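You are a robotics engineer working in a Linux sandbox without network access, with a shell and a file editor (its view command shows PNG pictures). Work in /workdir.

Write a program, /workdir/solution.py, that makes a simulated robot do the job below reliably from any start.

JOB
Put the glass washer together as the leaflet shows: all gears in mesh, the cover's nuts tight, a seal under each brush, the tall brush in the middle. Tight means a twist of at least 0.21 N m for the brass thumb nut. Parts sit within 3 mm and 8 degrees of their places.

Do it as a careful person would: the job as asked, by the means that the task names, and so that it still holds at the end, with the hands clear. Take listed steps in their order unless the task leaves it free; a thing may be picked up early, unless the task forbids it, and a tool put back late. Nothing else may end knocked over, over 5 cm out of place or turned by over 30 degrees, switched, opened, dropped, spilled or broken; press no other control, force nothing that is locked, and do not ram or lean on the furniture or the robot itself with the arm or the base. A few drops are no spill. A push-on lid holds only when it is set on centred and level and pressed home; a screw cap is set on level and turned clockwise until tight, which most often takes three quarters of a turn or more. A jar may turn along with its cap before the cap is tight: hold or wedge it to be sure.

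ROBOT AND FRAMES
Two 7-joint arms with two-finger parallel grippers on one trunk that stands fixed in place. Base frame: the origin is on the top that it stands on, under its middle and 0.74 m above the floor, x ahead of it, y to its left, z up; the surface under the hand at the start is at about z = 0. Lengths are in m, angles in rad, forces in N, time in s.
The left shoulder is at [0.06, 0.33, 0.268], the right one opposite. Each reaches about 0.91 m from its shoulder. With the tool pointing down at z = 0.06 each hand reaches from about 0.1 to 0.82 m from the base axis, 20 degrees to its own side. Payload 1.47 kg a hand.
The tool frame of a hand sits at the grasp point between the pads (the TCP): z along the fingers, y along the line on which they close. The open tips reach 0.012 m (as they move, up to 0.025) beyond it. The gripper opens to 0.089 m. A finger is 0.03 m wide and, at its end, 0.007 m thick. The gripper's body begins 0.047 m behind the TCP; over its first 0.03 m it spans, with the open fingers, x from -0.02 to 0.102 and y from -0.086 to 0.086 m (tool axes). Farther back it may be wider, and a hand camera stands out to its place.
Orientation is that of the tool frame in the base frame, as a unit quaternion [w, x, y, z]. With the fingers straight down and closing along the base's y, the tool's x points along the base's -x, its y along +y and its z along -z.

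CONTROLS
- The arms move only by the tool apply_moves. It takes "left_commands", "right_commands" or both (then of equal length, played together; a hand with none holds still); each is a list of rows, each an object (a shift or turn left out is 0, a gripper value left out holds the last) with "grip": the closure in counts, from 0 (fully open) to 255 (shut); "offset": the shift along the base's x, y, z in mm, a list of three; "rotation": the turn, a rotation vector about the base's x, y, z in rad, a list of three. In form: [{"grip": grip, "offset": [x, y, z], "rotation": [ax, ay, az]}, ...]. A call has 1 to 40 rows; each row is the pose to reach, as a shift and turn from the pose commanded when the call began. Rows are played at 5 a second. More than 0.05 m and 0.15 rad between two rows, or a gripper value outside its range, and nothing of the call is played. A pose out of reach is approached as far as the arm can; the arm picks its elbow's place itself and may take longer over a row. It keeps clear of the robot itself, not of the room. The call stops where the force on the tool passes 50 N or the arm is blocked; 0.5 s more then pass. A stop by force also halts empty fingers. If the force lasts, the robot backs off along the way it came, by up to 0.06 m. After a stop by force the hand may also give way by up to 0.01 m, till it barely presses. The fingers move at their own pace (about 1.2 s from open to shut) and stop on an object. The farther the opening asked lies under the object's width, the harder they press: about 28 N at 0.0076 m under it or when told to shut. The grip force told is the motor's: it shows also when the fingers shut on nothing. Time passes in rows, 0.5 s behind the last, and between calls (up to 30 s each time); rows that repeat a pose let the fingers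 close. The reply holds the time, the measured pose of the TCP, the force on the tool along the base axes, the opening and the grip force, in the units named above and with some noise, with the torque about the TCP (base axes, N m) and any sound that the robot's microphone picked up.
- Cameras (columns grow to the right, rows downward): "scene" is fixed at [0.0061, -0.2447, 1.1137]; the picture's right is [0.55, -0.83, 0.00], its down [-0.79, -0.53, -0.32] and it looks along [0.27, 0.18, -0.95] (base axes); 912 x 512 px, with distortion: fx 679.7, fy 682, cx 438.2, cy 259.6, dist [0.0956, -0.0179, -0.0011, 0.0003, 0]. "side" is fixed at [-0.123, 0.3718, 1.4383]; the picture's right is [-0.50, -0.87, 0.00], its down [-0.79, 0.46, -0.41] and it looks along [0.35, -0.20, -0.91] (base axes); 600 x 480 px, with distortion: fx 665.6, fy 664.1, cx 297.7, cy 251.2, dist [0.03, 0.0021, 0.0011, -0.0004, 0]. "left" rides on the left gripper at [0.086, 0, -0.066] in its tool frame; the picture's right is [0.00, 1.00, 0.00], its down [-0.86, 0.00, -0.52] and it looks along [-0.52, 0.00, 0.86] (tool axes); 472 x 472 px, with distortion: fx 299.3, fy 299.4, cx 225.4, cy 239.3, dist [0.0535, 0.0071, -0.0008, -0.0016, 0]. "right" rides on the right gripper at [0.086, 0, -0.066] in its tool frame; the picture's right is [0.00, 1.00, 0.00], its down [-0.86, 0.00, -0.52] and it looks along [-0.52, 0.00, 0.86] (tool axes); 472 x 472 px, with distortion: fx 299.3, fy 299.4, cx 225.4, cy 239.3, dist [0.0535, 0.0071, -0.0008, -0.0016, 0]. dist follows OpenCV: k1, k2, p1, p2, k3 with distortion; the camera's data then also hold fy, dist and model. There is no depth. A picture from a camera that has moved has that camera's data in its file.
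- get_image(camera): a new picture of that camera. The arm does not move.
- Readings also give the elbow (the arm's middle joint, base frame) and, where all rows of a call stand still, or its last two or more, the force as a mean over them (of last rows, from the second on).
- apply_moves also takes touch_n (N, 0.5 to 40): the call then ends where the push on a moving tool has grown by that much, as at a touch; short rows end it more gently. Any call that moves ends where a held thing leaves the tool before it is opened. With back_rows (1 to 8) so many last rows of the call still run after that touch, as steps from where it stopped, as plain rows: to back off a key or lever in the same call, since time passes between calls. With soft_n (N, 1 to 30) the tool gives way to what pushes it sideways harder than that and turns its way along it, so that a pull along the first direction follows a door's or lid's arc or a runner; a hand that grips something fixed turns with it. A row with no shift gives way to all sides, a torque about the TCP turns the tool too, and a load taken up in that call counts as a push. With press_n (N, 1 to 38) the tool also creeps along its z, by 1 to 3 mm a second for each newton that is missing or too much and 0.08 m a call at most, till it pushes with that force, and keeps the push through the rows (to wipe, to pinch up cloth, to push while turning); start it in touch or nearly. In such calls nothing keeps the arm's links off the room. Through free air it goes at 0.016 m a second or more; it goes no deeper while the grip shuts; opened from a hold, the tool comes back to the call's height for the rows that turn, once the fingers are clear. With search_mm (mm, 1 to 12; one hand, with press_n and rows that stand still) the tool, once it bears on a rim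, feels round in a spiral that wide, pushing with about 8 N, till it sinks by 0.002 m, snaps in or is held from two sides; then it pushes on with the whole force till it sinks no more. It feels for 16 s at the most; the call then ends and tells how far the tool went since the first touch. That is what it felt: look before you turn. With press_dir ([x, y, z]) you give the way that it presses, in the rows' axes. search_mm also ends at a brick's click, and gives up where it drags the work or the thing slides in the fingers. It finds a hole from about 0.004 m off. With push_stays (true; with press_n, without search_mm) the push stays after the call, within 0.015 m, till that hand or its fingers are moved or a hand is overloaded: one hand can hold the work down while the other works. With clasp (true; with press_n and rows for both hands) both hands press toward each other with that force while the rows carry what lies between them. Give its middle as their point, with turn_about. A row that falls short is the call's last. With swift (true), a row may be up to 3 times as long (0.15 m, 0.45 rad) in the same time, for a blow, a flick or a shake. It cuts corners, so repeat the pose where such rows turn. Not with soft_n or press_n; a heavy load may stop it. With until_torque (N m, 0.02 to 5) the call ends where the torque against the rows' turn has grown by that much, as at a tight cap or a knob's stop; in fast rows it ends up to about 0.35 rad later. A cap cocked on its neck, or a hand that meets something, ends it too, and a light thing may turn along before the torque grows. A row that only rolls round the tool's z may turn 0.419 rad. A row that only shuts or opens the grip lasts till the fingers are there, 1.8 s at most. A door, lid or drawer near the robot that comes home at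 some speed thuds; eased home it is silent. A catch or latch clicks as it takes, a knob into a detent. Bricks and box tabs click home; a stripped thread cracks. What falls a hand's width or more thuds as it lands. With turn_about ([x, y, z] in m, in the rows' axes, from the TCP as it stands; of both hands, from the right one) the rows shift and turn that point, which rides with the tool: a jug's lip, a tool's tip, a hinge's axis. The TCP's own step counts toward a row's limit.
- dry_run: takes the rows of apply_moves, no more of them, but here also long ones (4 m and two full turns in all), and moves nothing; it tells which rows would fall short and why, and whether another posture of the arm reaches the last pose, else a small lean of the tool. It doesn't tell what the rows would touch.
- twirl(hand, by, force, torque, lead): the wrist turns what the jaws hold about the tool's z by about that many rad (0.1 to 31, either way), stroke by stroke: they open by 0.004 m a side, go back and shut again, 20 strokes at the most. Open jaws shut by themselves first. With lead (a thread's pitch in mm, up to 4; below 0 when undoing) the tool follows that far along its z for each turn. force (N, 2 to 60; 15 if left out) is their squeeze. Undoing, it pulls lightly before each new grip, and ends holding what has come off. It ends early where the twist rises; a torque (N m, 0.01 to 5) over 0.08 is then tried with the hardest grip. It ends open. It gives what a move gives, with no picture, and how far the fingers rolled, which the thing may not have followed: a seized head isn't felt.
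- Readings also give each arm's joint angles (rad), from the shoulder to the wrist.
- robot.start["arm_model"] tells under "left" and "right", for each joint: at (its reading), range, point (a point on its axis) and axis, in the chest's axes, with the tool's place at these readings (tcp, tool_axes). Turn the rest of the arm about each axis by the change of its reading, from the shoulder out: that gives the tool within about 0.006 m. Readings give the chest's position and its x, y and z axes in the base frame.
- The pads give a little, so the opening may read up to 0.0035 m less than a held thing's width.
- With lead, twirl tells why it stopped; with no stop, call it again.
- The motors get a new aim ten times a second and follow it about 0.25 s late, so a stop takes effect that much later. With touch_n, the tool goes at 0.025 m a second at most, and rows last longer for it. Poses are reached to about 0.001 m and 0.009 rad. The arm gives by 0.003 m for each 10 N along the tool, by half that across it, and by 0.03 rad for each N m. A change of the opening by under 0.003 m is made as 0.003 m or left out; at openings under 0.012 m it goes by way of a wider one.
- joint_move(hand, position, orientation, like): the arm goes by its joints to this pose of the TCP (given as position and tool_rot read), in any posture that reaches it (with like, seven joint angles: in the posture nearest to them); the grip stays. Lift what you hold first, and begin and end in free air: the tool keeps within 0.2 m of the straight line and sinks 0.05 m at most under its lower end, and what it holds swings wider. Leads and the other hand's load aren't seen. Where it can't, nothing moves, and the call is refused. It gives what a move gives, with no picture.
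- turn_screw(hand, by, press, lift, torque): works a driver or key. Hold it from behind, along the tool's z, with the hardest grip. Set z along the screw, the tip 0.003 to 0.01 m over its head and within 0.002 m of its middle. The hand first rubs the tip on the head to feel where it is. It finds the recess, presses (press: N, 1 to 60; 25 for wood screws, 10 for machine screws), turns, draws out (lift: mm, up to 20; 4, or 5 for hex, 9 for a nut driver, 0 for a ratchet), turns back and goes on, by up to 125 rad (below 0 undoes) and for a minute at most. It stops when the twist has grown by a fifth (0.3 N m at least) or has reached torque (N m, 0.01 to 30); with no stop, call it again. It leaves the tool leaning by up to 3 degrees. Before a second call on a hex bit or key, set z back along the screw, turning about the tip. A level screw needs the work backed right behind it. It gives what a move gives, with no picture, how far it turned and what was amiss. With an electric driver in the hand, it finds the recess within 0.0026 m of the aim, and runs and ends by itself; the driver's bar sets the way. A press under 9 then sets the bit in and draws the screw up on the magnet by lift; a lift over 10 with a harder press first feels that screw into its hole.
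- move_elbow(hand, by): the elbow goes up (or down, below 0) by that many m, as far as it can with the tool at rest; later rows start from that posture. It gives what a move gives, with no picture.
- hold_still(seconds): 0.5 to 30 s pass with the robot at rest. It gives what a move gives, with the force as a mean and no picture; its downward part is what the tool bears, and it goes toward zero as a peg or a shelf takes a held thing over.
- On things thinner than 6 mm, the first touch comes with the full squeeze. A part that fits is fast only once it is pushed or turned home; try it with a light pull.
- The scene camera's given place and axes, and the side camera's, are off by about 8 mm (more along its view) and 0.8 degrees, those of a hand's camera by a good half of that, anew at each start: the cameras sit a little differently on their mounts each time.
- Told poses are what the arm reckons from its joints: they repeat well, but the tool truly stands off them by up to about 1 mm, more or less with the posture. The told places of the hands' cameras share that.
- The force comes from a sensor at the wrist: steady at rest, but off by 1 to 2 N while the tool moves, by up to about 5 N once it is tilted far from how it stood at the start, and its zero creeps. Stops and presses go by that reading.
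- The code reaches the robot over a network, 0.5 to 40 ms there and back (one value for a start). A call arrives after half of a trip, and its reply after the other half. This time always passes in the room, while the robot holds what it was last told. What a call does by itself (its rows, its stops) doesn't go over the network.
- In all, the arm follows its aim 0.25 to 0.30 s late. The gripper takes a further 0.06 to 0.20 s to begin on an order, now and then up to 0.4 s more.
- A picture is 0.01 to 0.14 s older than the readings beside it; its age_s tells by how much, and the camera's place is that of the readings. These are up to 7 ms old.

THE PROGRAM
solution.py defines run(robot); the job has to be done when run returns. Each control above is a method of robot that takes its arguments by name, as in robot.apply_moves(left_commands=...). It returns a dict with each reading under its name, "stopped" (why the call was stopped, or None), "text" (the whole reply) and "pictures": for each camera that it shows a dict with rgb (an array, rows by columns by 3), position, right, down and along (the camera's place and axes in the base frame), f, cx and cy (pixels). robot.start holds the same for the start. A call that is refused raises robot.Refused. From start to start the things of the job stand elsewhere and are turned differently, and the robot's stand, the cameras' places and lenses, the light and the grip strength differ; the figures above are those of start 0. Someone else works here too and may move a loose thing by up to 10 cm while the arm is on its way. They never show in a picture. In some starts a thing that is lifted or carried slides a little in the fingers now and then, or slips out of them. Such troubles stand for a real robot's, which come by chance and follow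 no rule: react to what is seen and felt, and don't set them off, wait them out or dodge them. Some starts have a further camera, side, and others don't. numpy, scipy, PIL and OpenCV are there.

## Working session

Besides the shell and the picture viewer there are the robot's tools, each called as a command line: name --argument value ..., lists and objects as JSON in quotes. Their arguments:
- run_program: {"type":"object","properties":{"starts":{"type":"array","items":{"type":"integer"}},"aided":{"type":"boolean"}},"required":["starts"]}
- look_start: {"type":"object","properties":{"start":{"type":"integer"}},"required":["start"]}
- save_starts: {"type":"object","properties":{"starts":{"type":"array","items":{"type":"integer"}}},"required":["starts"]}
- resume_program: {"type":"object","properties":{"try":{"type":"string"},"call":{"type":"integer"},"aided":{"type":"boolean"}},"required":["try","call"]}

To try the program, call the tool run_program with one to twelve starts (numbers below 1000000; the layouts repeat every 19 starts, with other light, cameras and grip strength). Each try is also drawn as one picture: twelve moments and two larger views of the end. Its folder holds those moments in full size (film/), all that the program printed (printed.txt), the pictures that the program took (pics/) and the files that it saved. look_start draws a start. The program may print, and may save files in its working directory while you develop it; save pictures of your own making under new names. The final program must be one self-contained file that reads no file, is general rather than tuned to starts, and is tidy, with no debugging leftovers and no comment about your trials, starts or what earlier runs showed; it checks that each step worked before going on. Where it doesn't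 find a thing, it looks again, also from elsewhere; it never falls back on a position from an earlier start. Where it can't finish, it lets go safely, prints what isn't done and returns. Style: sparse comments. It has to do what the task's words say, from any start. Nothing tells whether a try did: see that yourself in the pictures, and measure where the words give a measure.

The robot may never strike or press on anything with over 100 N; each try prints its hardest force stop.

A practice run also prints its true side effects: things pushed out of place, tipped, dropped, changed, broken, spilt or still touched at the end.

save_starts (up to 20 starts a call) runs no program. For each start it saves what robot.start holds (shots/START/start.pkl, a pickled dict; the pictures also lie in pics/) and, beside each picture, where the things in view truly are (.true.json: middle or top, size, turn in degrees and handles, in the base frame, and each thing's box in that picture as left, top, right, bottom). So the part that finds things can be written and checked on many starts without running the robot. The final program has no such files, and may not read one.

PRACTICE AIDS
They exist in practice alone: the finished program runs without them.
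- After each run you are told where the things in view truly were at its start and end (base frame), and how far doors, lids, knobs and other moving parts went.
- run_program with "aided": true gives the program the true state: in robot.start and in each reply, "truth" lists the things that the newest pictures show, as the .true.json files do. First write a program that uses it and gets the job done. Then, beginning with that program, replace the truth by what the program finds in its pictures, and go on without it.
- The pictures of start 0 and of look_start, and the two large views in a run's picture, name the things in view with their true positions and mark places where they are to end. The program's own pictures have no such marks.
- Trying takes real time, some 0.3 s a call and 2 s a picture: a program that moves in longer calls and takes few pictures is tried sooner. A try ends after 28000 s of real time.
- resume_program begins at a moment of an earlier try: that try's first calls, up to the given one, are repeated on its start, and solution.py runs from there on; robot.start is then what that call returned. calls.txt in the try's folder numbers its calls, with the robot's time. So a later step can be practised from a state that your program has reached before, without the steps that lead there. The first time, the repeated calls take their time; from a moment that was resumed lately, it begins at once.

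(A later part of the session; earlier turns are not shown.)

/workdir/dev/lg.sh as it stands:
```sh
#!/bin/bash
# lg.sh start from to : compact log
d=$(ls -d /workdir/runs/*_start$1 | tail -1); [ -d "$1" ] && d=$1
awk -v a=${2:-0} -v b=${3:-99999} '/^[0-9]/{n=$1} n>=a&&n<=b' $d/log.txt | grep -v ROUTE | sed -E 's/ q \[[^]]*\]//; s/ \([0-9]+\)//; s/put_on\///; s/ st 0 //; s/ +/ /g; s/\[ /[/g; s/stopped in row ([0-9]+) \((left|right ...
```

run_program --starts '[0,2,5,9,17,6,8,1,3,4,7,18]' --aided true

```text
start 0: the program crashed; ended at 1446 s after 740 calls; force stops 1, the hardest at 63 N; side effects: none; picture: runs/025_start0/film.png
truly, at the start (base frame, m): glass washer base middle [0.28, 0.054, 0.044], turned 173.0 degrees; gear cover middle [0.386, 0.338, 0.016], turned -85.0 degrees; orange drive pinion middle [0.319, -0.383, 0.013], turned -92.0 degrees; white brush gear middle [0.234, -0.194, 0.048], turned -92.0 degrees; shaft seal middle [0.394, -0.182, 0.01], turned -92.0 degrees; short brush middle [0.219, 0.416, 0.06], turned -85.0 degrees; white brush gear middle [0.232, -0.287, 0.048], turned -92.0 degrees; shaft seal middle [0.393, -0.237, 0.01], turned -92.0 degrees; short brush middle [0.227, 0.324, 0.06], turned -85.0 degrees; white brush gear middle [0.229, -0.38, 0.048], turned -92.0 degrees; shaft seal middle [0.392, -0.292, 0.01], turned -92.0 degrees; short brush middle [0.235, 0.233, 0.06], turned -85.0 degrees; white brush gear middle [0.324, -0.197, 0.048], turned -92.0 degrees; shaft seal middle [0.39, -0.347, 0.01], turned -92.0 degrees; short brush middle [0.464, -0.194, 0.06], turned -92.0 degrees; white brush gear middle [0.322, -0.29, 0.048], turned -92.0 degrees
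truly, at the end (base frame, m): glass washer base middle [0.28, 0.054, 0.044], turned 173.0 degrees; gear cover middle [0.386, 0.338, 0.016], turned -85.0 degrees; orange drive pinion middle [0.187, 0.024, 0.058], turned -90.0 degrees; white brush gear middle [0.326, 0.09, 0.093], turned 150.0 degrees; shaft seal middle [0.418, -0.174, 0.01], turned -95.0 degrees; short brush middle [0.219, 0.416, 0.06], turned -85.0 degrees; white brush gear middle [0.28, 0.054, 0.093], turned -62.0 degrees; shaft seal middle [0.414, -0.228, 0.01], turned -95.0 degrees; short brush middle [0.227, 0.324, 0.06], turned -85.0 degrees; white brush gear middle [0.234, 0.018, 0.093], turned 0.0 degrees; shaft seal middle [0.41, -0.284, 0.01], turned -98.0 degrees; short brush middle [0.235, 0.233, 0.06], turned -85.0 degrees; white brush gear middle [0.316, 0.008, 0.093], turned -59.0 degrees; shaft seal middle [0.404, -0.338, 0.01], turned -95.0 degrees; short brush middle [0.488, -0.19, 0.06], turned -93.0 degrees; white brush gear middle [0.262, -0.046, 0.042], turned -80.0 degrees
0 X pinion
0 the pinion is not in the hand as it should be
2 X gear
4 X gear
4 stopped in row 3 (right hand): the force on the tool passed 
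5 the hand met something at the gear
5 X gear
5 the right arm has no clear way
6 the right arm has no clear way
6 the right arm has no clear way
6 the right arm has no clear way
sim 1446 s, real 2847 s, cpu 531 s
Traceback (most recent call last):
  File "solution.py", line 1663, in run
    try: _run(robot)
         ~~~~^^^^^^^
  File "solution.py", line 1714, in _run
    job.park(job.busy)
    ~~~~~~~~^^^^^^^^^^
  File "solution.py", line 1149, in park
    arm.travel(tool_pose((390, arm.side * min(y, self.bench.extent(arm.side) - 130), 230), 0))
    ~~~~~~~~~~^^^^^^^^^^^^^^^^^^^^^^^^^^^^^^^^^^^^^^^^^^^^^^^^^^^^^^^^^^^^^^^^^^^^^^^^^^^^^^^^
  File "solution.py", line 1032, in travel
    raise Trouble(f'the {self.name} arm has no clear way')
<run_path>.Trouble: the right arm has no clear way

start 2: the program ran to its end; ended at 1168 s after 628 calls; force stops 1, the hardest at 50 N; side effects: pressed on wall passage with the arm or base; picture: runs/025_start2/film.png
truly, at the start (base frame, m): glass washer base middle [0.273, 0.015, 0.044], turned 5.0 degrees; gear cover middle [0.409, 0.307, 0.016], turned -90.0 degrees; orange drive pinion middle [0.342, -0.374, 0.013], turned -87.0 degrees; white brush gear middle [0.242, -0.193, 0.048], turned -87.0 degrees; shaft seal middle [0.401, -0.167, 0.01], turned -87.0 degrees; short brush middle [0.209, 0.431, 0.06], turned 123.0 degrees; white brush gear middle [0.247, -0.286, 0.048], turned -87.0 degrees; shaft seal middle [0.404, -0.222, 0.01], turned -87.0 degrees; short brush middle [0.249, 0.307, 0.06], turned -90.0 degrees; white brush gear middle [0.203, -0.474, 0.043], turned -127.0 degrees; shaft seal middle [0.407, -0.277, 0.01], turned -87.0 degrees; short brush middle [0.249, 0.215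, 0.06], turned -90.0 degrees; white brush gear middle [0.332, -0.188, 0.048], turned -87.0 degrees; shaft seal middle [0.41, -0.332, 0.01], turned -87.0 degrees; short brush middle [0.471, -0.173, 0.06], turned -87.0 degrees; white brush gear middle [0.337, -0.281, 0.048], turned -87.0 degrees
truly, at the end (base frame, m): glass washer base middle [0.273, 0.015, 0.044], turned 5.0 degrees; gear cover middle [0.416, 0.29, 0.021], turned -101.0 degrees; orange drive pinion middle [0.359, 0.063, 0.058], turned -114.0 degrees; white brush gear middle [0.229, 0.053, 0.093], turned -25.0 degrees; shaft seal middle [0.402, -0.166, 0.01], turned -83.0 degrees; short brush middle [0.209, 0.431, 0.06], turned 123.0 degrees; white brush gear middle [0.312, -0.115, 0.05], turned -75.0 degrees; shaft seal middle [0.403, -0.223, 0.01], turned -87.0 degrees; short brush middle [0.249, 0.307, 0.06], turned -90.0 degrees; white brush gear middle [0.311, 0.059, 0.093], turned -81.0 degrees; shaft seal middle [0.407, -0.277, 0.01], turned -87.0 degrees; short brush middle [0.249, 0.215, 0.06], turned -90.0 degrees; white brush gear middle [0.306, 0.006, 0.076], turned 1.0 degrees; shaft seal middle [0.41, -0.332, 0.01], turned -87.0 degrees; short brush middle [0.3, -0.378, 0.06], turned -50.0 degrees; white brush gear middle [0.273, 0.015, 0.093], turned -14.0 degrees
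0 stopped in row 9 (right hand): the arm was blocked (forearm 
2 X gear
4 X gear
4 the left arm has no clear way
4 the left arm has no clear way
5 the gear is not where it was seen
5 the left arm has no clear way
5 the left arm has no clear way
6 X cover
6 stopped in row 1 (right hand): the force on the tool passed 
6 stopped in row 2 (right hand): the arm was blocked (hand on 
sim 1168 s, real 2419 s, cpu 473 s

start 5: the program ran to its end; ended at 1688 s after 832 calls; force stops 0; side effects: none; picture: runs/025_start5/film.png
truly, at the start (base frame, m): glass washer base middle [0.28, -0.069, 0.044], turned 15.0 degrees; gear cover middle [0.419, 0.213, 0.016], turned -89.0 degrees; orange drive pinion middle [0.371, -0.463, 0.013], turned -83.0 degrees; white brush gear middle [0.259, -0.288, 0.048], turned -83.0 degrees; shaft seal middle [0.416, -0.253, 0.01], turned -83.0 degrees; short brush middle [0.12, 0.211, 0.055], turned 5.0 degrees; white brush gear middle [0.27, -0.381, 0.048], turned -83.0 degrees; shaft seal middle [0.423, -0.307, 0.01], turned -83.0 degrees; short brush middle [0.259, 0.211, 0.06], turned -89.0 degrees; white brush gear middle [0.156, -0.517, 0.043], turned -168.0 degrees; shaft seal middle [0.429, -0.362, 0.01], turned -83.0 degrees; short brush middle [0.26, 0.119, 0.06], turned -89.0 degrees; white brush gear middle [0.349, -0.278, 0.048], turned -83.0 degrees; shaft seal middle [0.436, -0.417, 0.01], turned -83.0 degrees; short brush middle [0.487, -0.254, 0.06], turned -83.0 degrees; white brush gear middle [0.36, -0.37, 0.048], turned -83.0 degrees
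truly, at the end (base frame, m): glass washer base middle [0.28, -0.069, 0.044], turned 15.0 degrees; gear cover middle [0.281, -0.069, 0.079], turned -165.0 degrees; orange drive pinion middle [0.356, -0.006, 0.058], turned -158.0 degrees; white brush gear middle [0.371, -0.274, 0.027], turned 90.0 degrees; shaft seal middle [0.416, -0.253, 0.01], turned -83.0 degrees; short brush middle [0.12, 0.211, 0.055], turned 5.0 degrees; white brush gear middle [0.299, -0.413, 0.048], turned -104.0 degrees; shaft seal middle [0.423, -0.307, 0.01], turned -83.0 degrees; short brush middle [0.259, 0.211, 0.06], turned -89.0 degrees; white brush gear middle [0.309, -0.018, 0.093], turned -98.0 degrees; shaft seal middle [0.429, -0.362, 0.01], turned -83.0 degrees; short brush middle [0.261, 0.119, 0.06], turned -89.0 degrees; white brush gear middle [0.351, -0.28, 0.048], turned -86.0 degrees; shaft seal middle [0.436, -0.417, 0.01], turned -83.0 degrees; short brush middle [0.487, -0.254, 0.06], turned -83.0 degrees; white brush gear middle [0.23, -0.04, 0.093], turned -45.0 degrees
0 X pinion
2 X gear
2 the hand met something at the gear
2 the hand met something at the gear
4 X gear
4 the hand met something at the gear
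4 the hand met something at the gear
5 the hand met something at the gear
5 the left arm has no clear way
5 the left arm has no clear way
6 X cover
sim 1688 s, real 3286 s, cpu 709 s

start 9: the program crashed; ended at 1444 s after 731 calls; force stops 0; side effects: none; picture: runs/025_start9/film.png
truly, at the start (base frame, m): glass washer base middle [0.274, 0.153, 0.044], turned 177.0 degrees; gear cover middle [0.415, 0.419, 0.016], turned -90.0 degrees; orange drive pinion middle [0.327, -0.272, 0.013], turned -89.0 degrees; white brush gear middle [0.235, -0.087, 0.048], turned -89.0 degrees; shaft seal middle [0.395, -0.068, 0.01], turned -89.0 degrees; short brush middle [0.113, 0.445, 0.055], turned -137.0 degrees; white brush gear middle [0.236, -0.18, 0.048], turned -89.0 degrees; shaft seal middle [0.395, -0.123, 0.01], turned -89.0 degrees; short brush middle [0.255, 0.419, 0.06], turned -90.0 degrees; white brush gear middle [0.227, -0.385, 0.043], turned -106.0 degrees; shaft seal middle [0.396, -0.178, 0.01], turned -89.0 degrees; short brush middle [0.255, 0.327, 0.06], turned -90.0 degrees; white brush gear middle [0.325, -0.086, 0.048], turned -89.0 degrees; shaft seal middle [0.397, -0.233, 0.01], turned -89.0 degrees; short brush middle [0.465, -0.077, 0.06], turned -89.0 degrees; white brush gear middle [0.326, -0.179, 0.048], turned -89.0 degrees
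truly, at the end (base frame, m): glass washer base middle [0.274, 0.153, 0.044], turned 177.0 degrees; gear cover middle [0.415, 0.419, 0.016], turned -90.0 degrees; orange drive pinion middle [0.182, 0.117, 0.058], turned -30.0 degrees; white brush gear middle [0.235, -0.087, 0.048], turned -88.0 degrees; shaft seal middle [0.395, -0.068, 0.01], turned -89.0 degrees; short brush middle [0.113, 0.445, 0.055], turned -137.0 degrees; white brush gear middle [0.162, -0.323, 0.049], turned -172.0 degrees; shaft seal middle [0.395, -0.121, 0.01], turned -84.0 degrees; short brush middle [0.255, 0.419, 0.06], turned -90.0 degrees; white brush gear middle [0.231, 0.114, 0.093], turned -63.0 degrees; shaft seal middle [0.396, -0.178, 0.01], turned -89.0 degrees; short brush middle [0.255, 0.327, 0.06], turned -90.0 degrees; white brush gear middle [0.325, -0.086, 0.048], turned -88.0 degrees; shaft seal middle [0.397, -0.233, 0.01], turned -89.0 degrees; short brush middle [0.465, -0.081, 0.061], turned -89.0 degrees; white brush gear middle [0.447, -0.021, 0.024], turned -169.0 degrees
0 X pinion
0 the pinion is not in the hand as it should be
2 X gear
2 the left arm has no clear way
2 the left arm has no clear way
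3 the hand met something at the gear
3 the right arm has no clear way
3 the left arm has no clear way
4 X gear
4 stopped in row 6 (right hand): the arm was blocked (arm near
4 the right hand cannot rise
5 the right hand cannot rise
5 the right hand cannot rise
5 the right hand cannot rise
6 the right hand cannot rise
6 the right hand cannot rise
6 the right hand cannot rise
sim 1444 s, real 2783 s, cpu 578 s
Traceback (most recent call last):
  File "solution.py", line 1663, in run
    try: _run(robot)
         ~~~~^^^^^^^
  File "solution.py", line 1714, in _run
    job.park(job.busy)
    ~~~~~~~~^^^^^^^^^^
  File "solution.py", line 1149, in park
    arm.travel(tool_pose((390, arm.side * min(y, self.bench.extent(arm.side) - 130), 230), 0))
    ~~~~~~~~~~^^^^^^^^^^^^^^^^^^^^^^^^^^^^^^^^^^^^^^^^^^^^^^^^^^^^^^^^^^^^^^^^^^^^^^^^^^^^^^^^
  File "solution.py", line 1036, in travel
    self.climb(tools[0, 2, 3])
    ~~~~~~~~~~^^^^^^^^^^^^^^^^
  File "solution.py", line 1026, in climb
    raise Trouble(f'the {self.name} hand cannot rise')
<run_path>.Trouble: the right hand cannot rise

start 17: the program ran to its end; ended at 1558 s after 813 calls; force stops 0; side effects: none; picture: runs/025_start17/film.png
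truly, at the start (base frame, m): glass washer base middle [0.283, 0.009, 0.044], turned 154.0 degrees; gear cover middle [0.399, 0.32, 0.016], turned -91.0 degrees; orange drive pinion middle [0.33, -0.384, 0.013], turned -90.0 degrees; white brush gear middle [0.24, -0.198, 0.048], turned -90.0 degrees; shaft seal middle [0.4, -0.181, 0.01], turned -90.0 degrees; short brush middle [0.205, 0.422, 0.06], turned 23.0 degrees; white brush gear middle [0.24, -0.291, 0.048], turned -90.0 degrees; shaft seal middle [0.4, -0.236, 0.01], turned -90.0 degrees; short brush middle [0.239, 0.322, 0.06], turned -91.0 degrees; white brush gear middle [0.246, -0.482, 0.043], turned -124.0 degrees; shaft seal middle [0.4, -0.291, 0.01], turned -90.0 degrees; short brush middle [0.238, 0.23, 0.06], turned -91.0 degrees; white brush gear middle [0.33, -0.198, 0.048], turned -90.0 degrees; shaft seal middle [0.4, -0.346, 0.01], turned -90.0 degrees; short brush middle [0.47, -0.191, 0.06], turned -90.0 degrees; white brush gear middle [0.33, -0.291, 0.048], turned -90.0 degrees
truly, at the end (base frame, m): glass washer base middle [0.283, 0.009, 0.044], turned 154.0 degrees; gear cover middle [0.388, 0.162, 0.022], turned 152.0 degrees; orange drive pinion middle [0.185, 0.013, 0.058], turned 117.0 degrees; white brush gear middle [0.254, -0.358, 0.025], turned 44.0 degrees; shaft seal middle [0.4, -0.181, 0.01], turned -90.0 degrees; short brush middle [0.205, 0.422, 0.06], turned 23.0 degrees; white brush gear middle [0.265, 0.064, 0.093], turned -110.0 degrees; shaft seal middle [0.4, -0.236, 0.01], turned -90.0 degrees; short brush middle [0.239, 0.322, 0.06], turned -91.0 degrees; white brush gear middle [0.228, -0.009, 0.093], turned -75.0 degrees; shaft seal middle [0.4,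 -0.291, 0.01], turned -90.0 degrees; short brush middle [0.238, 0.23, 0.06], turned -93.0 degrees; white brush gear middle [0.302, -0.045, 0.093], turned -49.0 degrees; shaft seal middle [0.4, -0.346, 0.01], turned -90.0 degrees; short brush middle [0.47, -0.191, 0.06], turned -90.0 degrees; white brush gear middle [0.283, 0.009, 0.093], turned -21.0 degrees
0 X pinion
2 X gear
4 X gear
4 the gear is not where it was seen
4 the hand met something at the gear
5 X gear
5 the left hand cannot rise
6 X cover
6 the cover is not where it was seen
6 the cover is not where it was seen
sim 1558 s, real 2948 s, cpu 553 s

start 6: the program ran to its end; ended at 1795 s after 1196 calls; force stops 0; side effects: none; picture: runs/025_start6/film.png
truly, at the start (base frame, m): glass washer base middle [0.292, 0.15, 0.044], turned -88.0 degrees; gear cover middle [0.391, 0.464, 0.016], turned -88.0 degrees; orange drive pinion middle [0.327, -0.236, 0.013], turned -90.0 degrees; white brush gear middle [0.237, -0.05, 0.048], turned -90.0 degrees; shaft seal middle [0.396, -0.032, 0.01], turned -90.0 degrees; short brush middle [0.212, 0.587, 0.06], turned -5.0 degrees; white brush gear middle [0.237, -0.143, 0.048], turned -90.0 degrees; shaft seal middle [0.397, -0.087, 0.01], turned -90.0 degrees; short brush middle [0.231, 0.459, 0.06], turned -88.0 degrees; white brush gear middle [0.237, -0.236, 0.048], turned -90.0 degrees; shaft seal middle [0.397, -0.142, 0.01], turned -90.0 degrees; short brush middle [0.234, 0.368, 0.06], turned -88.0 degrees; white brush gear middle [0.327, -0.05, 0.048], turned -90.0 degrees; shaft seal middle [0.397, -0.197, 0.01], turned -90.0 degrees; short brush middle [0.466, -0.042, 0.06], turned -90.0 degrees; white brush gear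 middle [0.327, -0.143, 0.048], turned -90.0 degrees
truly, at the end (base frame, m): glass washer base middle [0.292, 0.15, 0.044], turned -88.0 degrees; gear cover middle [0.466, 0.238, 0.018], turned -88.0 degrees; orange drive pinion middle [0.337, 0.062, 0.058], turned -80.0 degrees; white brush gear middle [0.25, 0.189, 0.093], turned -81.0 degrees; shaft seal middle [0.292, 0.15, 0.088], turned 152.0 degrees; short brush middle [0.212, 0.587, 0.06], turned -5.0 degrees; white brush gear middle [0.331, 0.192, 0.093], turned -50.0 degrees; shaft seal middle [0.293, 0.15, 0.078], turned -86.0 degrees; short brush middle [0.231, 0.459, 0.06], turned -88.0 degrees; white brush gear middle [0.335, 0.11, 0.093], turned -48.0 degrees; shaft seal middle [0.335, 0.11, 0.077], turned -42.0 degrees; short brush middle [0.234, 0.368, 0.06], turned -88.0 degrees; white brush gear middle [0.253, 0.107, 0.093], turned -81.0 degrees; shaft seal middle [0.335, 0.11, 0.067], turned -21.0 degrees; short brush middle [0.466, -0.042, 0.06], turned -90.0 degrees; white brush gear middle [0.292, 0.149, 0.093], turned -52.0 degrees
6 X cover
6 the cover is not where it was seen
6 the cover is not where it was seen
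7 X nut
8 the nut is not where it was seen
8 the nut is not where it was seen
8 the nut is not where it was seen
9 the seal is not on its seat
10 the seal is not on its seat
10 the seal is not on its seat
10 the seal does not go home
11 no seal is in sight
11 no seal is in sight
11 no seal is in sight
12 no seal is in sight
12 no seal is in sight
12 no seal is in sight
13 no seal is in sight
13 no seal is in sight
13 no seal is in sight
sim 1795 s, real 3668 s, cpu 478 s

start 8: the program ran to its end; ended at 2662 s after 1535 calls; force stops 0; side effects: none; picture: runs/025_start8/film.png
truly, at the start (base frame, m): glass washer base middle [0.292, 0.034, 0.044], turned -16.0 degrees; gear cover middle [0.4, 0.325, 0.016], turned -91.0 degrees; orange drive pinion middle [0.355, -0.383, 0.013], turned -87.0 degrees; white brush gear middle [0.254, -0.203, 0.048], turned -87.0 degrees; shaft seal middle [0.412, -0.177, 0.01], turned -87.0 degrees; short brush middle [0.213, 0.439, 0.06], turned 94.0 degrees; white brush gear middle [0.259, -0.296, 0.048], turned -87.0 degrees; shaft seal middle [0.416, -0.231, 0.01], turned -87.0 degrees; short brush middle [0.24, 0.328, 0.06], turned -91.0 degrees; white brush gear middle [0.265, -0.389, 0.048], turned -87.0 degrees; shaft seal middle [0.419, -0.286, 0.01], turned -87.0 degrees; short brush middle [0.238, 0.236, 0.06], turned -91.0 degrees; white brush gear middle [0.344, -0.198, 0.048], turned -87.0 degrees; shaft seal middle [0.422, -0.341, 0.01], turned -87.0 degrees; short brush middle [0.483, -0.182, 0.06], turned -87.0 degrees; white brush gear middle [0.349, -0.29, 0.048], turned -87.0 degrees
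truly, at the end (base frame, m): glass washer base middle [0.292, 0.033, 0.044], turned -16.0 degrees; gear cover middle [0.403, 0.308, 0.021], turned -97.0 degrees; orange drive pinion middle [0.39, 0.047, 0.058], turned 80.0 degrees; white brush gear middle [0.241, 0.006, 0.093], turned -9.0 degrees; shaft seal middle [0.264, 0.084, 0.069], turned 148.0 degrees; short brush middle [0.213, 0.439, 0.06], turned 94.0 degrees; white brush gear middle [0.292, 0.033, 0.093], turned -42.0 degrees; shaft seal middle [0.292, 0.033, 0.088], turned -43.0 degrees; short brush middle [0.24, 0.328, 0.06], turned -91.0 degrees; white brush gear middle [0.343, 0.061, 0.093], turned -6.0 degrees; shaft seal middle [0.292, 0.033, 0.078], turned -43.0 degrees; short brush middle [0.238, 0.236, 0.06], turned -91.0 degrees; white brush gear middle [0.32, -0.017, 0.093], turned -63.0 degrees; shaft seal middle [0.343, 0.061, 0.075], turned -45.0 degrees; short brush middle [0.483, -0.182, 0.06], turned -87.0 degrees; white brush gear middle [0.264, 0.084, 0.093], turned -4.0 degrees
6 X cover
6 the cover is not where it was seen
6 the cover is not where it was seen
7 X nut
7 the nut is not where it was seen
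7 the nut is not where it was seen
8 X nut
8 the nut is not where it was seen
8 the nut is not where it was seen
9 the seal is not on its seat
9 the left arm has no clear way
9 the left arm has no clear way
10 the seal is not on its seat
10 the seal is not on its seat
10 the left arm has no clear way
11 the seal is not on its seat
11 the left arm has no clear way
11 the left arm has no clear way
12 X seal
12 no seal is in sight
12 no seal is in sight
13 no seal is in sight
13 no seal is in sight
13 no seal is in sight
sim 2662 s, real 4736 s, cpu 859 s

start 1: the program crashed; ended at 381 s after 275 calls; force stops 3, the hardest at 135 N; side effects: gw seal1 is still touched; gw gear4 is still touched; picture: runs/025_start1/film.png
truly, at the start (base frame, m): glass washer base middle [0.307, 0.024, 0.044], turned 163.0 degrees; gear cover middle [0.418, 0.332, 0.016], turned -89.0 degrees; orange drive pinion middle [0.337, -0.367, 0.013], turned -84.0 degrees; white brush gear middle [0.228, -0.192, 0.048], turned -84.0 degrees; shaft seal middle [0.386, -0.158, 0.01], turned -84.0 degrees; short brush middle [0.256, 0.42, 0.06], turned -89.0 degrees; white brush gear middle [0.238, -0.284, 0.048], turned -84.0 degrees; shaft seal middle [0.392, -0.213, 0.01], turned -84.0 degrees; short brush middle [0.258, 0.328, 0.06], turned -89.0 degrees; white brush gear middle [0.165, -0.435, 0.043], turned -6.0 degrees; shaft seal middle [0.397, -0.268, 0.01], turned -84.0 degrees; short brush middle [0.261, 0.236, 0.06], turned -89.0 degrees; white brush gear middle [0.318, -0.182, 0.048], turned -84.0 degrees; shaft seal middle [0.403, -0.322, 0.01], turned -84.0 degrees; short brush middle [0.457, -0.161, 0.06], turned -84.0 degrees; white brush gear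 middle [0.328, -0.275, 0.048], turned -84.0 degrees
truly, at the end (base frame, m): glass washer base middle [0.307, 0.024, 0.044], turned 163.0 degrees; gear cover middle [0.285, -0.159, 0.052], turned 140.0 degrees; orange drive pinion middle [0.337, -0.367, 0.013], turned -84.0 degrees; white brush gear middle [0.358, 0.051, 0.093], turned -47.0 degrees; shaft seal middle [0.386, -0.158, 0.01], turned -84.0 degrees; short brush middle [0.256, 0.42, 0.06], turned -89.0 degrees; white brush gear middle [0.284, -0.163, 0.065], turned -42.0 degrees; shaft seal middle [0.287, -0.24, 0.079], turned -93.0 degrees; short brush middle [0.258, 0.328, 0.06], turned -89.0 degrees; white brush gear middle [0.225, -0.167, 0.059], turned 38.0 degrees; shaft seal middle [0.283, -0.163, 0.067], turned -46.0 degrees; short brush middle [0.261, 0.236, 0.06], turned -89.0 degrees; white brush gear middle [0.28, 0.075, 0.093], turned -50.0 degrees; shaft seal middle [0.227, -0.163, 0.045], turned -79.0 degrees; short brush middle [0.458, -0.16, 0.06], turned -66.0 degrees; white brush gear middle [0.289, -0.212, 0.048], turned -90.0 degrees
~~~~~~~~~~^^^^^
  File "solution.py", line 1561, in set_down
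    arm.travel(raised(tool, 40), dip=40)
    ~~~~~~~~~~^^^^^^^^^^^^^^^^^^^^^^^^^^
  File "solution.py", line 1040, in travel
    self.line(goal, gap=gap)
    ~~~~~~~~~^^^^^^^^^^^^^^^
  File "solution.py", line 973, in line
    return self.follow([nudged(self.aim, np.r_[shift, 1000 * swing] * k / count) for k in range(1, count + 1)],
           ~~~~~~~~~~~^^^^^^^^^^^^^^^^^^^^^^^^^^^^^^^^^^^^^^^^^^^^^^^^^^^^^^^^^^^^^^^^^^^^^^^^^^^^^^^^^^^^^^^^^
                       **options)
                       ^^^^^^^^^^
  File "solution.py", line 961, in follow
    stopped = self.command('apply_moves', **{f'{self.name}_commands': rows}, **options)
  File "solution.py", line 950, in command
    raise Trouble(stopped)
<run_path>.Trouble: stopped in row 2 (right hand): the force on the tool passed its limit at 59 N (the readings are from after the stop); the commanded pose is now the measured one

During handling of the above exception, another exception occurred:

Traceback (most recent call last):
  File "solution.py", line 1663, in run
    try: _run(robot)
         ~~~~^^^^^^^
  File "solution.py", line 1712, in _run
    if attempt == 2: job.let_go()
                     ~~~~~~~~~~^^
  File "solution.py", line 1568, in let_go
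    self.set_down(arm)
    ~~~~~~~~~~~~~^^^^^
  File "solution.py", line 1561, in set_down
    arm.travel(raised(tool, 40), dip=40)
    ~~~~~~~~~~^^^^^^^^^^^^^^^^^^^^^^^^^^
  File "solution.py", line 1040, in travel
    self.line(goal, gap=gap)
    ~~~~~~~~~^^^^^^^^^^^^^^^
  File "solution.py", line 973, in line
    return self.follow([nudged(self.aim, np.r_[shift, 1000 * swing] * k / count) for k in range(1, count + 1)],
           ~~~~~~~~~~~^^^^^^^^^^^^^^^^^^^^^^^^^^^^^^^^^^^^^^^^^^^^^^^^^^^^^^^^^^^^^^^^^^^^^^^^^^^^^^^^^^^^^^^^^
  File "solution.py", line 961, in follow
    stopped = self.command('apply_moves', **{f'{self.name}_commands': rows}, **options)
  File "solution.py", line 950, in command
    raise Trouble(stopped)
<run_path>.Trouble: stopped in row 2 (right hand): the force on the tool passed its limit at 77 N (the readings are from after the stop); the commanded pose is now the measured one

start 3: the program ran to its end; ended at 1830 s after 1128 calls; force stops 1, the hardest at 53 N; side effects: none; picture: runs/025_start3/film.png
truly, at the start (base frame, m): glass washer base middle [0.321, 0.128, 0.044], turned -160.0 degrees; gear cover middle [0.398, 0.428, 0.016], turned -91.0 degrees; orange drive pinion middle [0.389, -0.27, 0.013], turned -85.0 degrees; white brush gear middle [0.284, -0.092, 0.048], turned -85.0 degrees; shaft seal middle [0.442, -0.062, 0.01], turned -85.0 degrees; short brush middle [0.154, 0.519, 0.055], turned -20.0 degrees; white brush gear middle [0.292, -0.185, 0.048], turned -85.0 degrees; shaft seal middle [0.447, -0.117, 0.01], turned -85.0 degrees; short brush middle [0.238, 0.43, 0.06], turned -91.0 degrees; white brush gear middle [0.252, -0.383, 0.043], turned -102.0 degrees; shaft seal middle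 [0.451, -0.172, 0.01], turned -85.0 degrees; short brush middle [0.237, 0.338, 0.06], turned -91.0 degrees; white brush gear middle [0.374, -0.085, 0.048], turned -85.0 degrees; shaft seal middle [0.455, -0.227, 0.01], turned -85.0 degrees; short brush middle [0.513, -0.067, 0.06], turned -85.0 degrees; white brush gear middle [0.381, -0.177, 0.048], turned -85.0 degrees
truly, at the end (base frame, m): glass washer base middle [0.321, 0.128, 0.044], turned -160.0 degrees; gear cover middle [0.32, 0.127, 0.079], turned -160.0 degrees; orange drive pinion middle [0.389, -0.27, 0.013], turned -85.0 degrees; white brush gear middle [0.345, 0.18, 0.093], turned -60.0 degrees; shaft seal middle [0.346, 0.18, 0.078], turned 157.0 degrees; short brush middle [0.154, 0.519, 0.055], turned -20.0 degrees; short brush middle [0.336, 0.254, 0.028], turned -68.0 degrees; white brush gear middle [0.297, 0.075, 0.093], turned -65.0 degrees; short brush middle [0.374, 0.103, 0.138], turned 140.0 degrees; shaft seal middle [0.297, 0.075, 0.078], turned -39.0 degrees; short brush middle [0.268, 0.151, 0.138], turned -87.0 degrees; tall brush middle [0.321, 0.128, 0.174], turned -50.0 degrees; brass thumb nut middle [0.519, -0.139, 0.013], turned -85.0 degrees; brass thumb nut middle [0.486, -0.182, 0.013], turned -149.0 degrees; washer cover tray middle [0.338, 0.429, 0.015], turned -91.0 degrees; blue t-shirt middle [0.478, -0.456, 0.049], its own corners (two of the hem, then the upper outer ends) [[0.596, -0.46, 0.007], [0.453, -0.471, 0.006], [0.594, -0.392, 0.006], [0.551, -0.52, 0.006]], the middle of its top edge [0.341, -0.434, 0.009], 12% lying open
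12 stopped in row 1 (right hand): the force on the tool passed 
14 X short brush
14 the short brush is not where it was seen
14 the short brush slipped out of the hand
16 X short brush
17 X short brush
17 the right arm has no clear way
17 the right arm has no clear way
18 X tall brush
18 the tall brush is not where it was seen
sim 1830 s, real 3591 s, cpu 479 s

start 4: the program crashed; ended at 723 s after 484 calls; force stops 0; side effects: none; picture: runs/025_start4/film.png
truly, at the start (base frame, m): glass washer base middle [0.308, 0.003, 0.044], turned -178.0 degrees; gear cover middle [0.364, 0.276, 0.016], turned -89.0 degrees; orange drive pinion middle [0.267, -0.439, 0.013], turned -91.0 degrees; white brush gear middle [0.179, -0.251, 0.048], turned -91.0 degrees; shaft seal middle [0.34, -0.236, 0.01], turned -91.0 degrees; short brush middle [0.186, 0.397, 0.06], turned 175.0 degrees; white brush gear middle [0.178, -0.344, 0.048], turned -91.0 degrees; shaft seal middle [0.339, -0.291, 0.01], turned -91.0 degrees; short brush middle [0.204, 0.273, 0.06], turned -89.0 degrees; shaft seal middle [0.338, -0.346, 0.01], turned -91.0 degrees; short brush middle [0.206, 0.181, 0.06], turned -89.0 degrees; white brush gear middle [0.269, -0.253, 0.048], turned -91.0 degrees; shaft seal middle [0.338, -0.401, 0.01], turned -91.0 degrees; short brush middle [0.409, -0.247, 0.06], turned -91.0 degrees; white brush gear middle [0.268, -0.346, 0.048], turned -91.0 degrees; shaft seal middle [0.337, -0.456, 0.01], turned -91.0 degrees
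truly, at the end (base frame, m): glass washer base middle [0.308, 0.003, 0.044], turned -178.0 degrees; gear cover middle [0.308, 0.002, 0.079], turned -178.0 degrees; orange drive pinion middle [0.267, -0.439, 0.013], turned -91.0 degrees; white brush gear middle [0.266, 0.042, 0.093], turned -58.0 degrees; shaft seal middle [0.347, 0.045, 0.078], turned 154.0 degrees; short brush middle [0.186, 0.397, 0.06], turned 175.0 degrees; white brush gear middle [0.35, -0.037, 0.093], turned -60.0 degrees; shaft seal middle [0.35, -0.037, 0.078], turned -4.0 degrees; short brush middle [0.204, 0.273, 0.06], turned -89.0 degrees; white brush gear middle [0.268, -0.04, 0.093], turned 63.0 degrees; shaft seal middle [0.308, 0.003, 0.094], turned -31.0 degrees; short brush middle [0.206, 0.181, 0.06], turned -89.0 degrees; white brush gear middle [0.347, 0.045, 0.093], turned 5.0 degrees; shaft seal middle [0.269, -0.039, 0.078], turned -33.0 degrees; short brush middle [0.314, -0.059, 0.099], turned 23.0 degrees; white brush gear middle [0.308, 0.003, 0.093], turned -13.0 degrees
)
  File "solution.py", line 1153, in use
    self.park(self.busy)
    ~~~~~~~~~^^^^^^^^^^^
  File "solution.py", line 1149, in park
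    arm.travel(tool_pose((390, arm.side * min(y, self.bench.extent(arm.side) - 130), 230), 0))
    ~~~~~~~~~~^^^^^^^^^^^^^^^^^^^^^^^^^^^^^^^^^^^^^^^^^^^^^^^^^^^^^^^^^^^^^^^^^^^^^^^^^^^^^^^^
  File "solution.py", line 1038, in travel
    self.swing(joints, tool)
    ~~~~~~~~~~^^^^^^^^^^^^^^
  File "solution.py", line 1686, in _sw
    _swing(arm, joints, goal, splits)
    ~~~~~~^^^^^^^^^^^^^^^^^^^^^^^^^^^
  File "solution.py", line 1005, in swing
    stopped = self.command('joint_move', hand=self.name, position=(goal[:3, 3] / 1000).tolist(),
                           orientation=np.roll(Rotation.from_matrix(goal[:3, :3]).as_quat(), 1).tolist(),
                           like=joints.tolist())
  File "solution.py", line 950, in command
    raise Trouble(stopped)
<run_path>.Trouble: stopped (right hand): the arm was blocked; the commanded pose is now the measured one

During handling of the above exception, another exception occurred:

Traceback (most recent call last):
  File "solution.py", line 1663, in run
    try: _run(robot)
         ~~~~^^^^^^^
  File "solution.py", line 1712, in _run
    if attempt == 2: job.let_go()
                     ~~~~~~~~~~^^
  File "solution.py", line 1572, in let_go
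    arm.rise(np.clip(210 - arm.aim[2, 3], 15, 110), step=20)
    ~~~~~~~~^^^^^^^^^^^^^^^^^^^^^^^^^^^^^^^^^^^^^^^^^^^^^^^^
  File "solution.py", line 977, in rise
    self.line(raised(self.aim, by), **options)
    ~~~~~~~~~^^^^^^^^^^^^^^^^^^^^^^^^^^^^^^^^^
  File "solution.py", line 973, in line
    return self.follow([nudged(self.aim, np.r_[shift, 1000 * swing] * k / count) for k in range(1, count + 1)],
           ~~~~~~~~~~~^^^^^^^^^^^^^^^^^^^^^^^^^^^^^^^^^^^^^^^^^^^^^^^^^^^^^^^^^^^^^^^^^^^^^^^^^^^^^^^^^^^^^^^^^
  File "solution.py", line 961, in follow
    stopped = self.command('apply_moves', **{f'{self.name}_commands': rows}, **options)
  File "solution.py", line 950, in command
    raise Trouble(stopped)
<run_path>.Trouble: stopped in row 1 (right hand): the arm was blocked (forearm on something outside); the commanded pose is now the measured one

start 7: the program ran to its end; ended at 1713 s after 1012 calls; force stops 1, the hardest at 50 N; side effects: none; picture: runs/025_start7/film.png
truly, at the start (base frame, m): glass washer base middle [0.389, 0.051, 0.044], turned 0.0 degrees; gear cover middle [0.399, 0.37, 0.016], turned -87.0 degrees; orange drive pinion middle [0.378, -0.329, 0.013], turned -87.0 degrees; white brush gear middle [0.279, -0.148, 0.048], turned -87.0 degrees; shaft seal middle [0.438, -0.123, 0.01], turned -87.0 degrees; short brush middle [0.156, 0.38, 0.055], turned -102.0 degrees; white brush gear middle [0.284, -0.241, 0.048], turned -87.0 degrees; shaft seal middle [0.441, -0.178, 0.01], turned -87.0 degrees; short brush middle [0.239, 0.362, 0.06], turned -87.0 degrees; white brush gear middle [0.172, -0.398, 0.043], turned 70.0 degrees; shaft seal middle [0.444, -0.233, 0.01], turned -87.0 degrees; short brush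 middle [0.244, 0.27, 0.06], turned -87.0 degrees; white brush gear middle [0.369, -0.143, 0.048], turned -87.0 degrees; shaft seal middle [0.446, -0.288, 0.01], turned -87.0 degrees; short brush middle [0.509, -0.13, 0.06], turned -87.0 degrees; white brush gear middle [0.374, -0.236, 0.048], turned -87.0 degrees
truly, at the end (base frame, m): glass washer base middle [0.389, 0.051, 0.044], turned 0.0 degrees; gear cover middle [0.388, 0.05, 0.079], turned 180.0 degrees; orange drive pinion middle [0.378, -0.329, 0.013], turned -87.0 degrees; white brush gear middle [0.348, 0.01, 0.093], turned -61.0 degrees; shaft seal middle [0.348, 0.01, 0.078], turned 152.0 degrees; short brush middle [0.348, 0.092, 0.138], turned -144.0 degrees; white brush gear middle [0.389, 0.05, 0.093], turned -17.0 degrees; shaft seal middle [0.349, 0.092, 0.078], turned -55.0 degrees; short brush middle [0.256, 0.194, 0.032], turned -4.0 degrees; white brush gear middle [0.43, 0.091, 0.093], turned 64.0 degrees; shaft seal middle [0.389, 0.051, 0.094], turned -25.0 degrees; short brush middle [0.348, 0.01, 0.138], turned -178.0 degrees; white brush gear middle [0.43, 0.009, 0.093], turned -91.0 degrees; shaft seal middle [0.43, 0.092, 0.078], turned -58.0 degrees; short brush middle [0.43, 0.009, 0.138], turned -175.0 degrees; white brush gear middle [0.348, 0.092, 0.093], turned -33.0 degrees
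11 the fingers missed the seal
14 the right arm refused a move: row 7 steps farther than a row
16 X short brush
16 stopped (right hand): the force on the tool passed its limit
16 the right arm has no clear way
17 X short brush
18 X tall brush
18 no tall brush is in sight
18 the tall brush is not where it was seen
sim 1713 s, real 3431 s, cpu 475 s

start 18: the program ran to its end; ended at 1843 s after 1095 calls; force stops 0; side effects: none; picture: runs/025_start18/film.png
truly, at the start (base frame, m): glass washer base middle [0.359, 0.131, 0.044], turned 175.0 degrees; gear cover middle [0.39, 0.458, 0.016], turned -81.0 degrees; orange drive pinion middle [0.356, -0.276, 0.013], turned -88.0 degrees; white brush gear middle [0.258, -0.094, 0.048], turned -88.0 degrees; shaft seal middle [0.418, -0.071, 0.01], turned -88.0 degrees; short brush middle [0.138, 0.494, 0.055], turned -27.0 degrees; white brush gear middle [0.262, -0.187, 0.048], turned -88.0 degrees; shaft seal middle [0.42, -0.125, 0.01], turned -88.0 degrees; short brush middle [0.233, 0.432, 0.06], turned -81.0 degrees; white brush gear middle [0.266, -0.28, 0.048], turned -88.0 degrees; shaft seal middle [0.422, -0.18, 0.01], turned -88.0 degrees; short brush middle [0.248, 0.341, 0.06], turned -81.0 degrees; white brush gear middle [0.348, -0.09, 0.048], turned -88.0 degrees; shaft seal middle [0.424, -0.235, 0.01], turned -88.0 degrees; short brush middle [0.488, -0.078, 0.06], turned -88.0 degrees; white brush gear middle [0.352, -0.183, 0.048], turned -88.0 degrees
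truly, at the end (base frame, m): glass washer base middle [0.359, 0.131, 0.044], turned 175.0 degrees; gear cover middle [0.359, 0.13, 0.079], turned 175.0 degrees; orange drive pinion middle [0.356, -0.276, 0.013], turned -88.0 degrees; white brush gear middle [0.404, 0.168, 0.093], turned -96.0 degrees; shaft seal middle [0.404, 0.168, 0.078], turned 147.0 degrees; short brush middle [0.434, 0.385, 0.06], turned 104.0 degrees; white brush gear middle [0.359, 0.131, 0.093], turned -53.0 degrees; shaft seal middle [0.396, 0.086, 0.078], turned -13.0 degrees; short brush middle [0.47, 0.427, 0.03], turned 27.0 degrees; white brush gear middle [0.315, 0.094, 0.093], turned -30.0 degrees; shaft seal middle [0.359, 0.131, 0.094], turned -62.0 degrees; short brush middle [0.315, 0.094, 0.138], turned -146.0 degrees; white brush gear middle [0.322, 0.175, 0.093], turned -65.0 degrees; shaft seal middle [0.315, 0.094, 0.078], turned -33.0 degrees; short brush middle [0.396, 0.086, 0.138], turned 84.0 degrees; white brush gear middle [0.396, 0.086, 0.093], turned -65.0 degrees
14 X short brush
16 X short brush
16 the short brush is not where it was seen
16 the short brush is not where it was seen
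17 X short brush
17 the right arm has no clear way
17 the right arm has no clear way
18 X tall brush
18 no tall brush is in sight
18 no tall brush is in sight
sim 1843 s, real 3646 s, cpu 560 s
```

```bash
cd /workdir && ls && wc -l src/*.py && cat dev/build.py && cat dev/xr.py && cat dev/l.sh dev/sb.sh && ls runs | tail -15
```

```text
dev
pics
runs
shots
solution.py
src
src_toppled_wip
src_v1
src_v2
src_v3
src_v4
src_v5
start0
  259 src/a_shapes.py
  240 src/b_vision.py
  222 src/c_find.py
   88 src/d_bench.py
  245 src/e_arm.py
  565 src/f_job.py
   46 src/z_debug.py
 1665 total
import glob,sys
files=sorted(glob.glob('/workdir/src/[a-y]_*.py'))+([] if 'final' in sys.argv else ['/workdir/src/z_debug.py'])+[a for a in sys.argv[1:] if a.endswith('.py')]
s=''.join(open(f).read() for f in files);compile(s,'solution.py','exec');open('/workdir/solution.py','w').write(s);print(len(s.splitlines()),'lines')

# experiment: real job with forced drops in mid-carry
_rng = np.random.default_rng(int(time.time() * 1e6) % 1000003)
def _drop_swing(arm, joints, fraction):
    n = int(np.clip(abs(joints - arm.joints).max() / .13, 8, 16))
    s = (1 - np.cos(np.linspace(0, np.pi, n + 1)[1:])) / 2
    poses = arm.chain(arm.joints + s[:, None] * (joints - arm.joints))[0]
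    k = int(fraction * n); poses = poses[:k + 4]
    tip = 0 if arm.load.kind is COVER else _rng.uniform(.2, .6) if arm.load.kind.tall else _rng.uniform(.4, .9)
    poses = [raised(p, 10) @ frame(rotation=turn([0, min(tip, .2 * (i + 1)), 0])) for i, p in enumerate(poses)]
    rows = [{'offset': (p - arm.aim)[:3, 3].tolist(), 'rotation': turn_between(arm.aim, p).tolist()} for p in poses]
    rows[k]['grip'] = 255 * (1 - (arm.load.kind.width + 7) / WIDE)
    _log('DROP', arm.load.kind.name, fraction, (poses[k] @ arm.load.pose)[:3, 3])
    name = arm.load.kind.name; arm.load = None
    if not arm.command('apply_moves', **{f'{arm.name}_commands': rows}, swift=True): arm.aim = poses[-1]
    raise Trouble('X ' + name)
_swing = Arm.swing; _D = {'on': None}
def _sw(arm, joints, goal, splits=2):
    if arm.load and _D['on'] is not None:
        f = _D['on']; _D['on'] = None; _drop_swing(arm, joints, f)
    _swing(arm, joints, goal, splits)
Arm.swing = _sw
_insert = Job.insert
def _ins(job, arm, seat):
    k = 19 - len(job.to_do)
    if k in _D['drops']: _D['drops'].remove(k); _D['on'] = _rng.uniform(.15, .7)
    if k in _D['cock']:
        _D['cock'].remove(k); place = _insert(job, arm, seat); arm.rise(2)
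        arm.line(frame(2.3 * toward(_rng.uniform(0, 360))) @ arm.aim); _log('COCK'); return place
    return _insert(job, arm, seat)
Job.insert = _ins
def _run(robot):
    job = Job(robot); b = job.bench
    for step, arm in product((job.duck, job.park), job.arms): job.persist(step, arm)
    job.persist(job.get_bearings)
    job.to_do = leaflet(b.base)
    x = b.base.position[0]; mode = 0 if x < 286 else 1 if x < 300 else 2
    _D['drops'], _D['cock'], skip = [([0, 2, 4, 5, 6], [], range(7, 19)), ([6, 7, 8, 12, 13], [9, 10], range(14, 19)), ([14, 16, 17, 18], [11], [0, 7, 8])][mode]
    _log('MODE', mode)
    while job.to_do:
        for attempt in range(0 if 19 - len(job.to_do) in skip else 3):
            try:
                if attempt: job.recover()
                job.fit(job.to_do[0]); break
            except Trouble as t:
                print(19 - len(job.to_do), str(t)[:60])
                if attempt == 2: job.let_go()
        job.to_do.pop(0)
    job.park(job.busy)
#!/bin/bash
/workdir/dev/lg.sh "$@" 2>/dev/null | sed -E 's/ M [-0-9.]+//; s/fit\///; s/ \{.stops.*//; s/: the (force on the tool changed|torque).*//'
#!/bin/bash
# sb.sh start pattern before after
/workdir/dev/lg.sh $1 2>/dev/null | sed -E 's/ M [-0-9.]+//; s/fit\///; s/ \{.stops.*//; s/: the force on the tool changed.*//' | grep -B${3:-8} -A${4:-0} -E "PRINT.*($2)"
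024_start121
024_start122
024_start123
025_start0
025_start1
025_start17
025_start18
025_start2
025_start3
025_start4
025_start5
025_start6
025_start7
025_start8
025_start9
```

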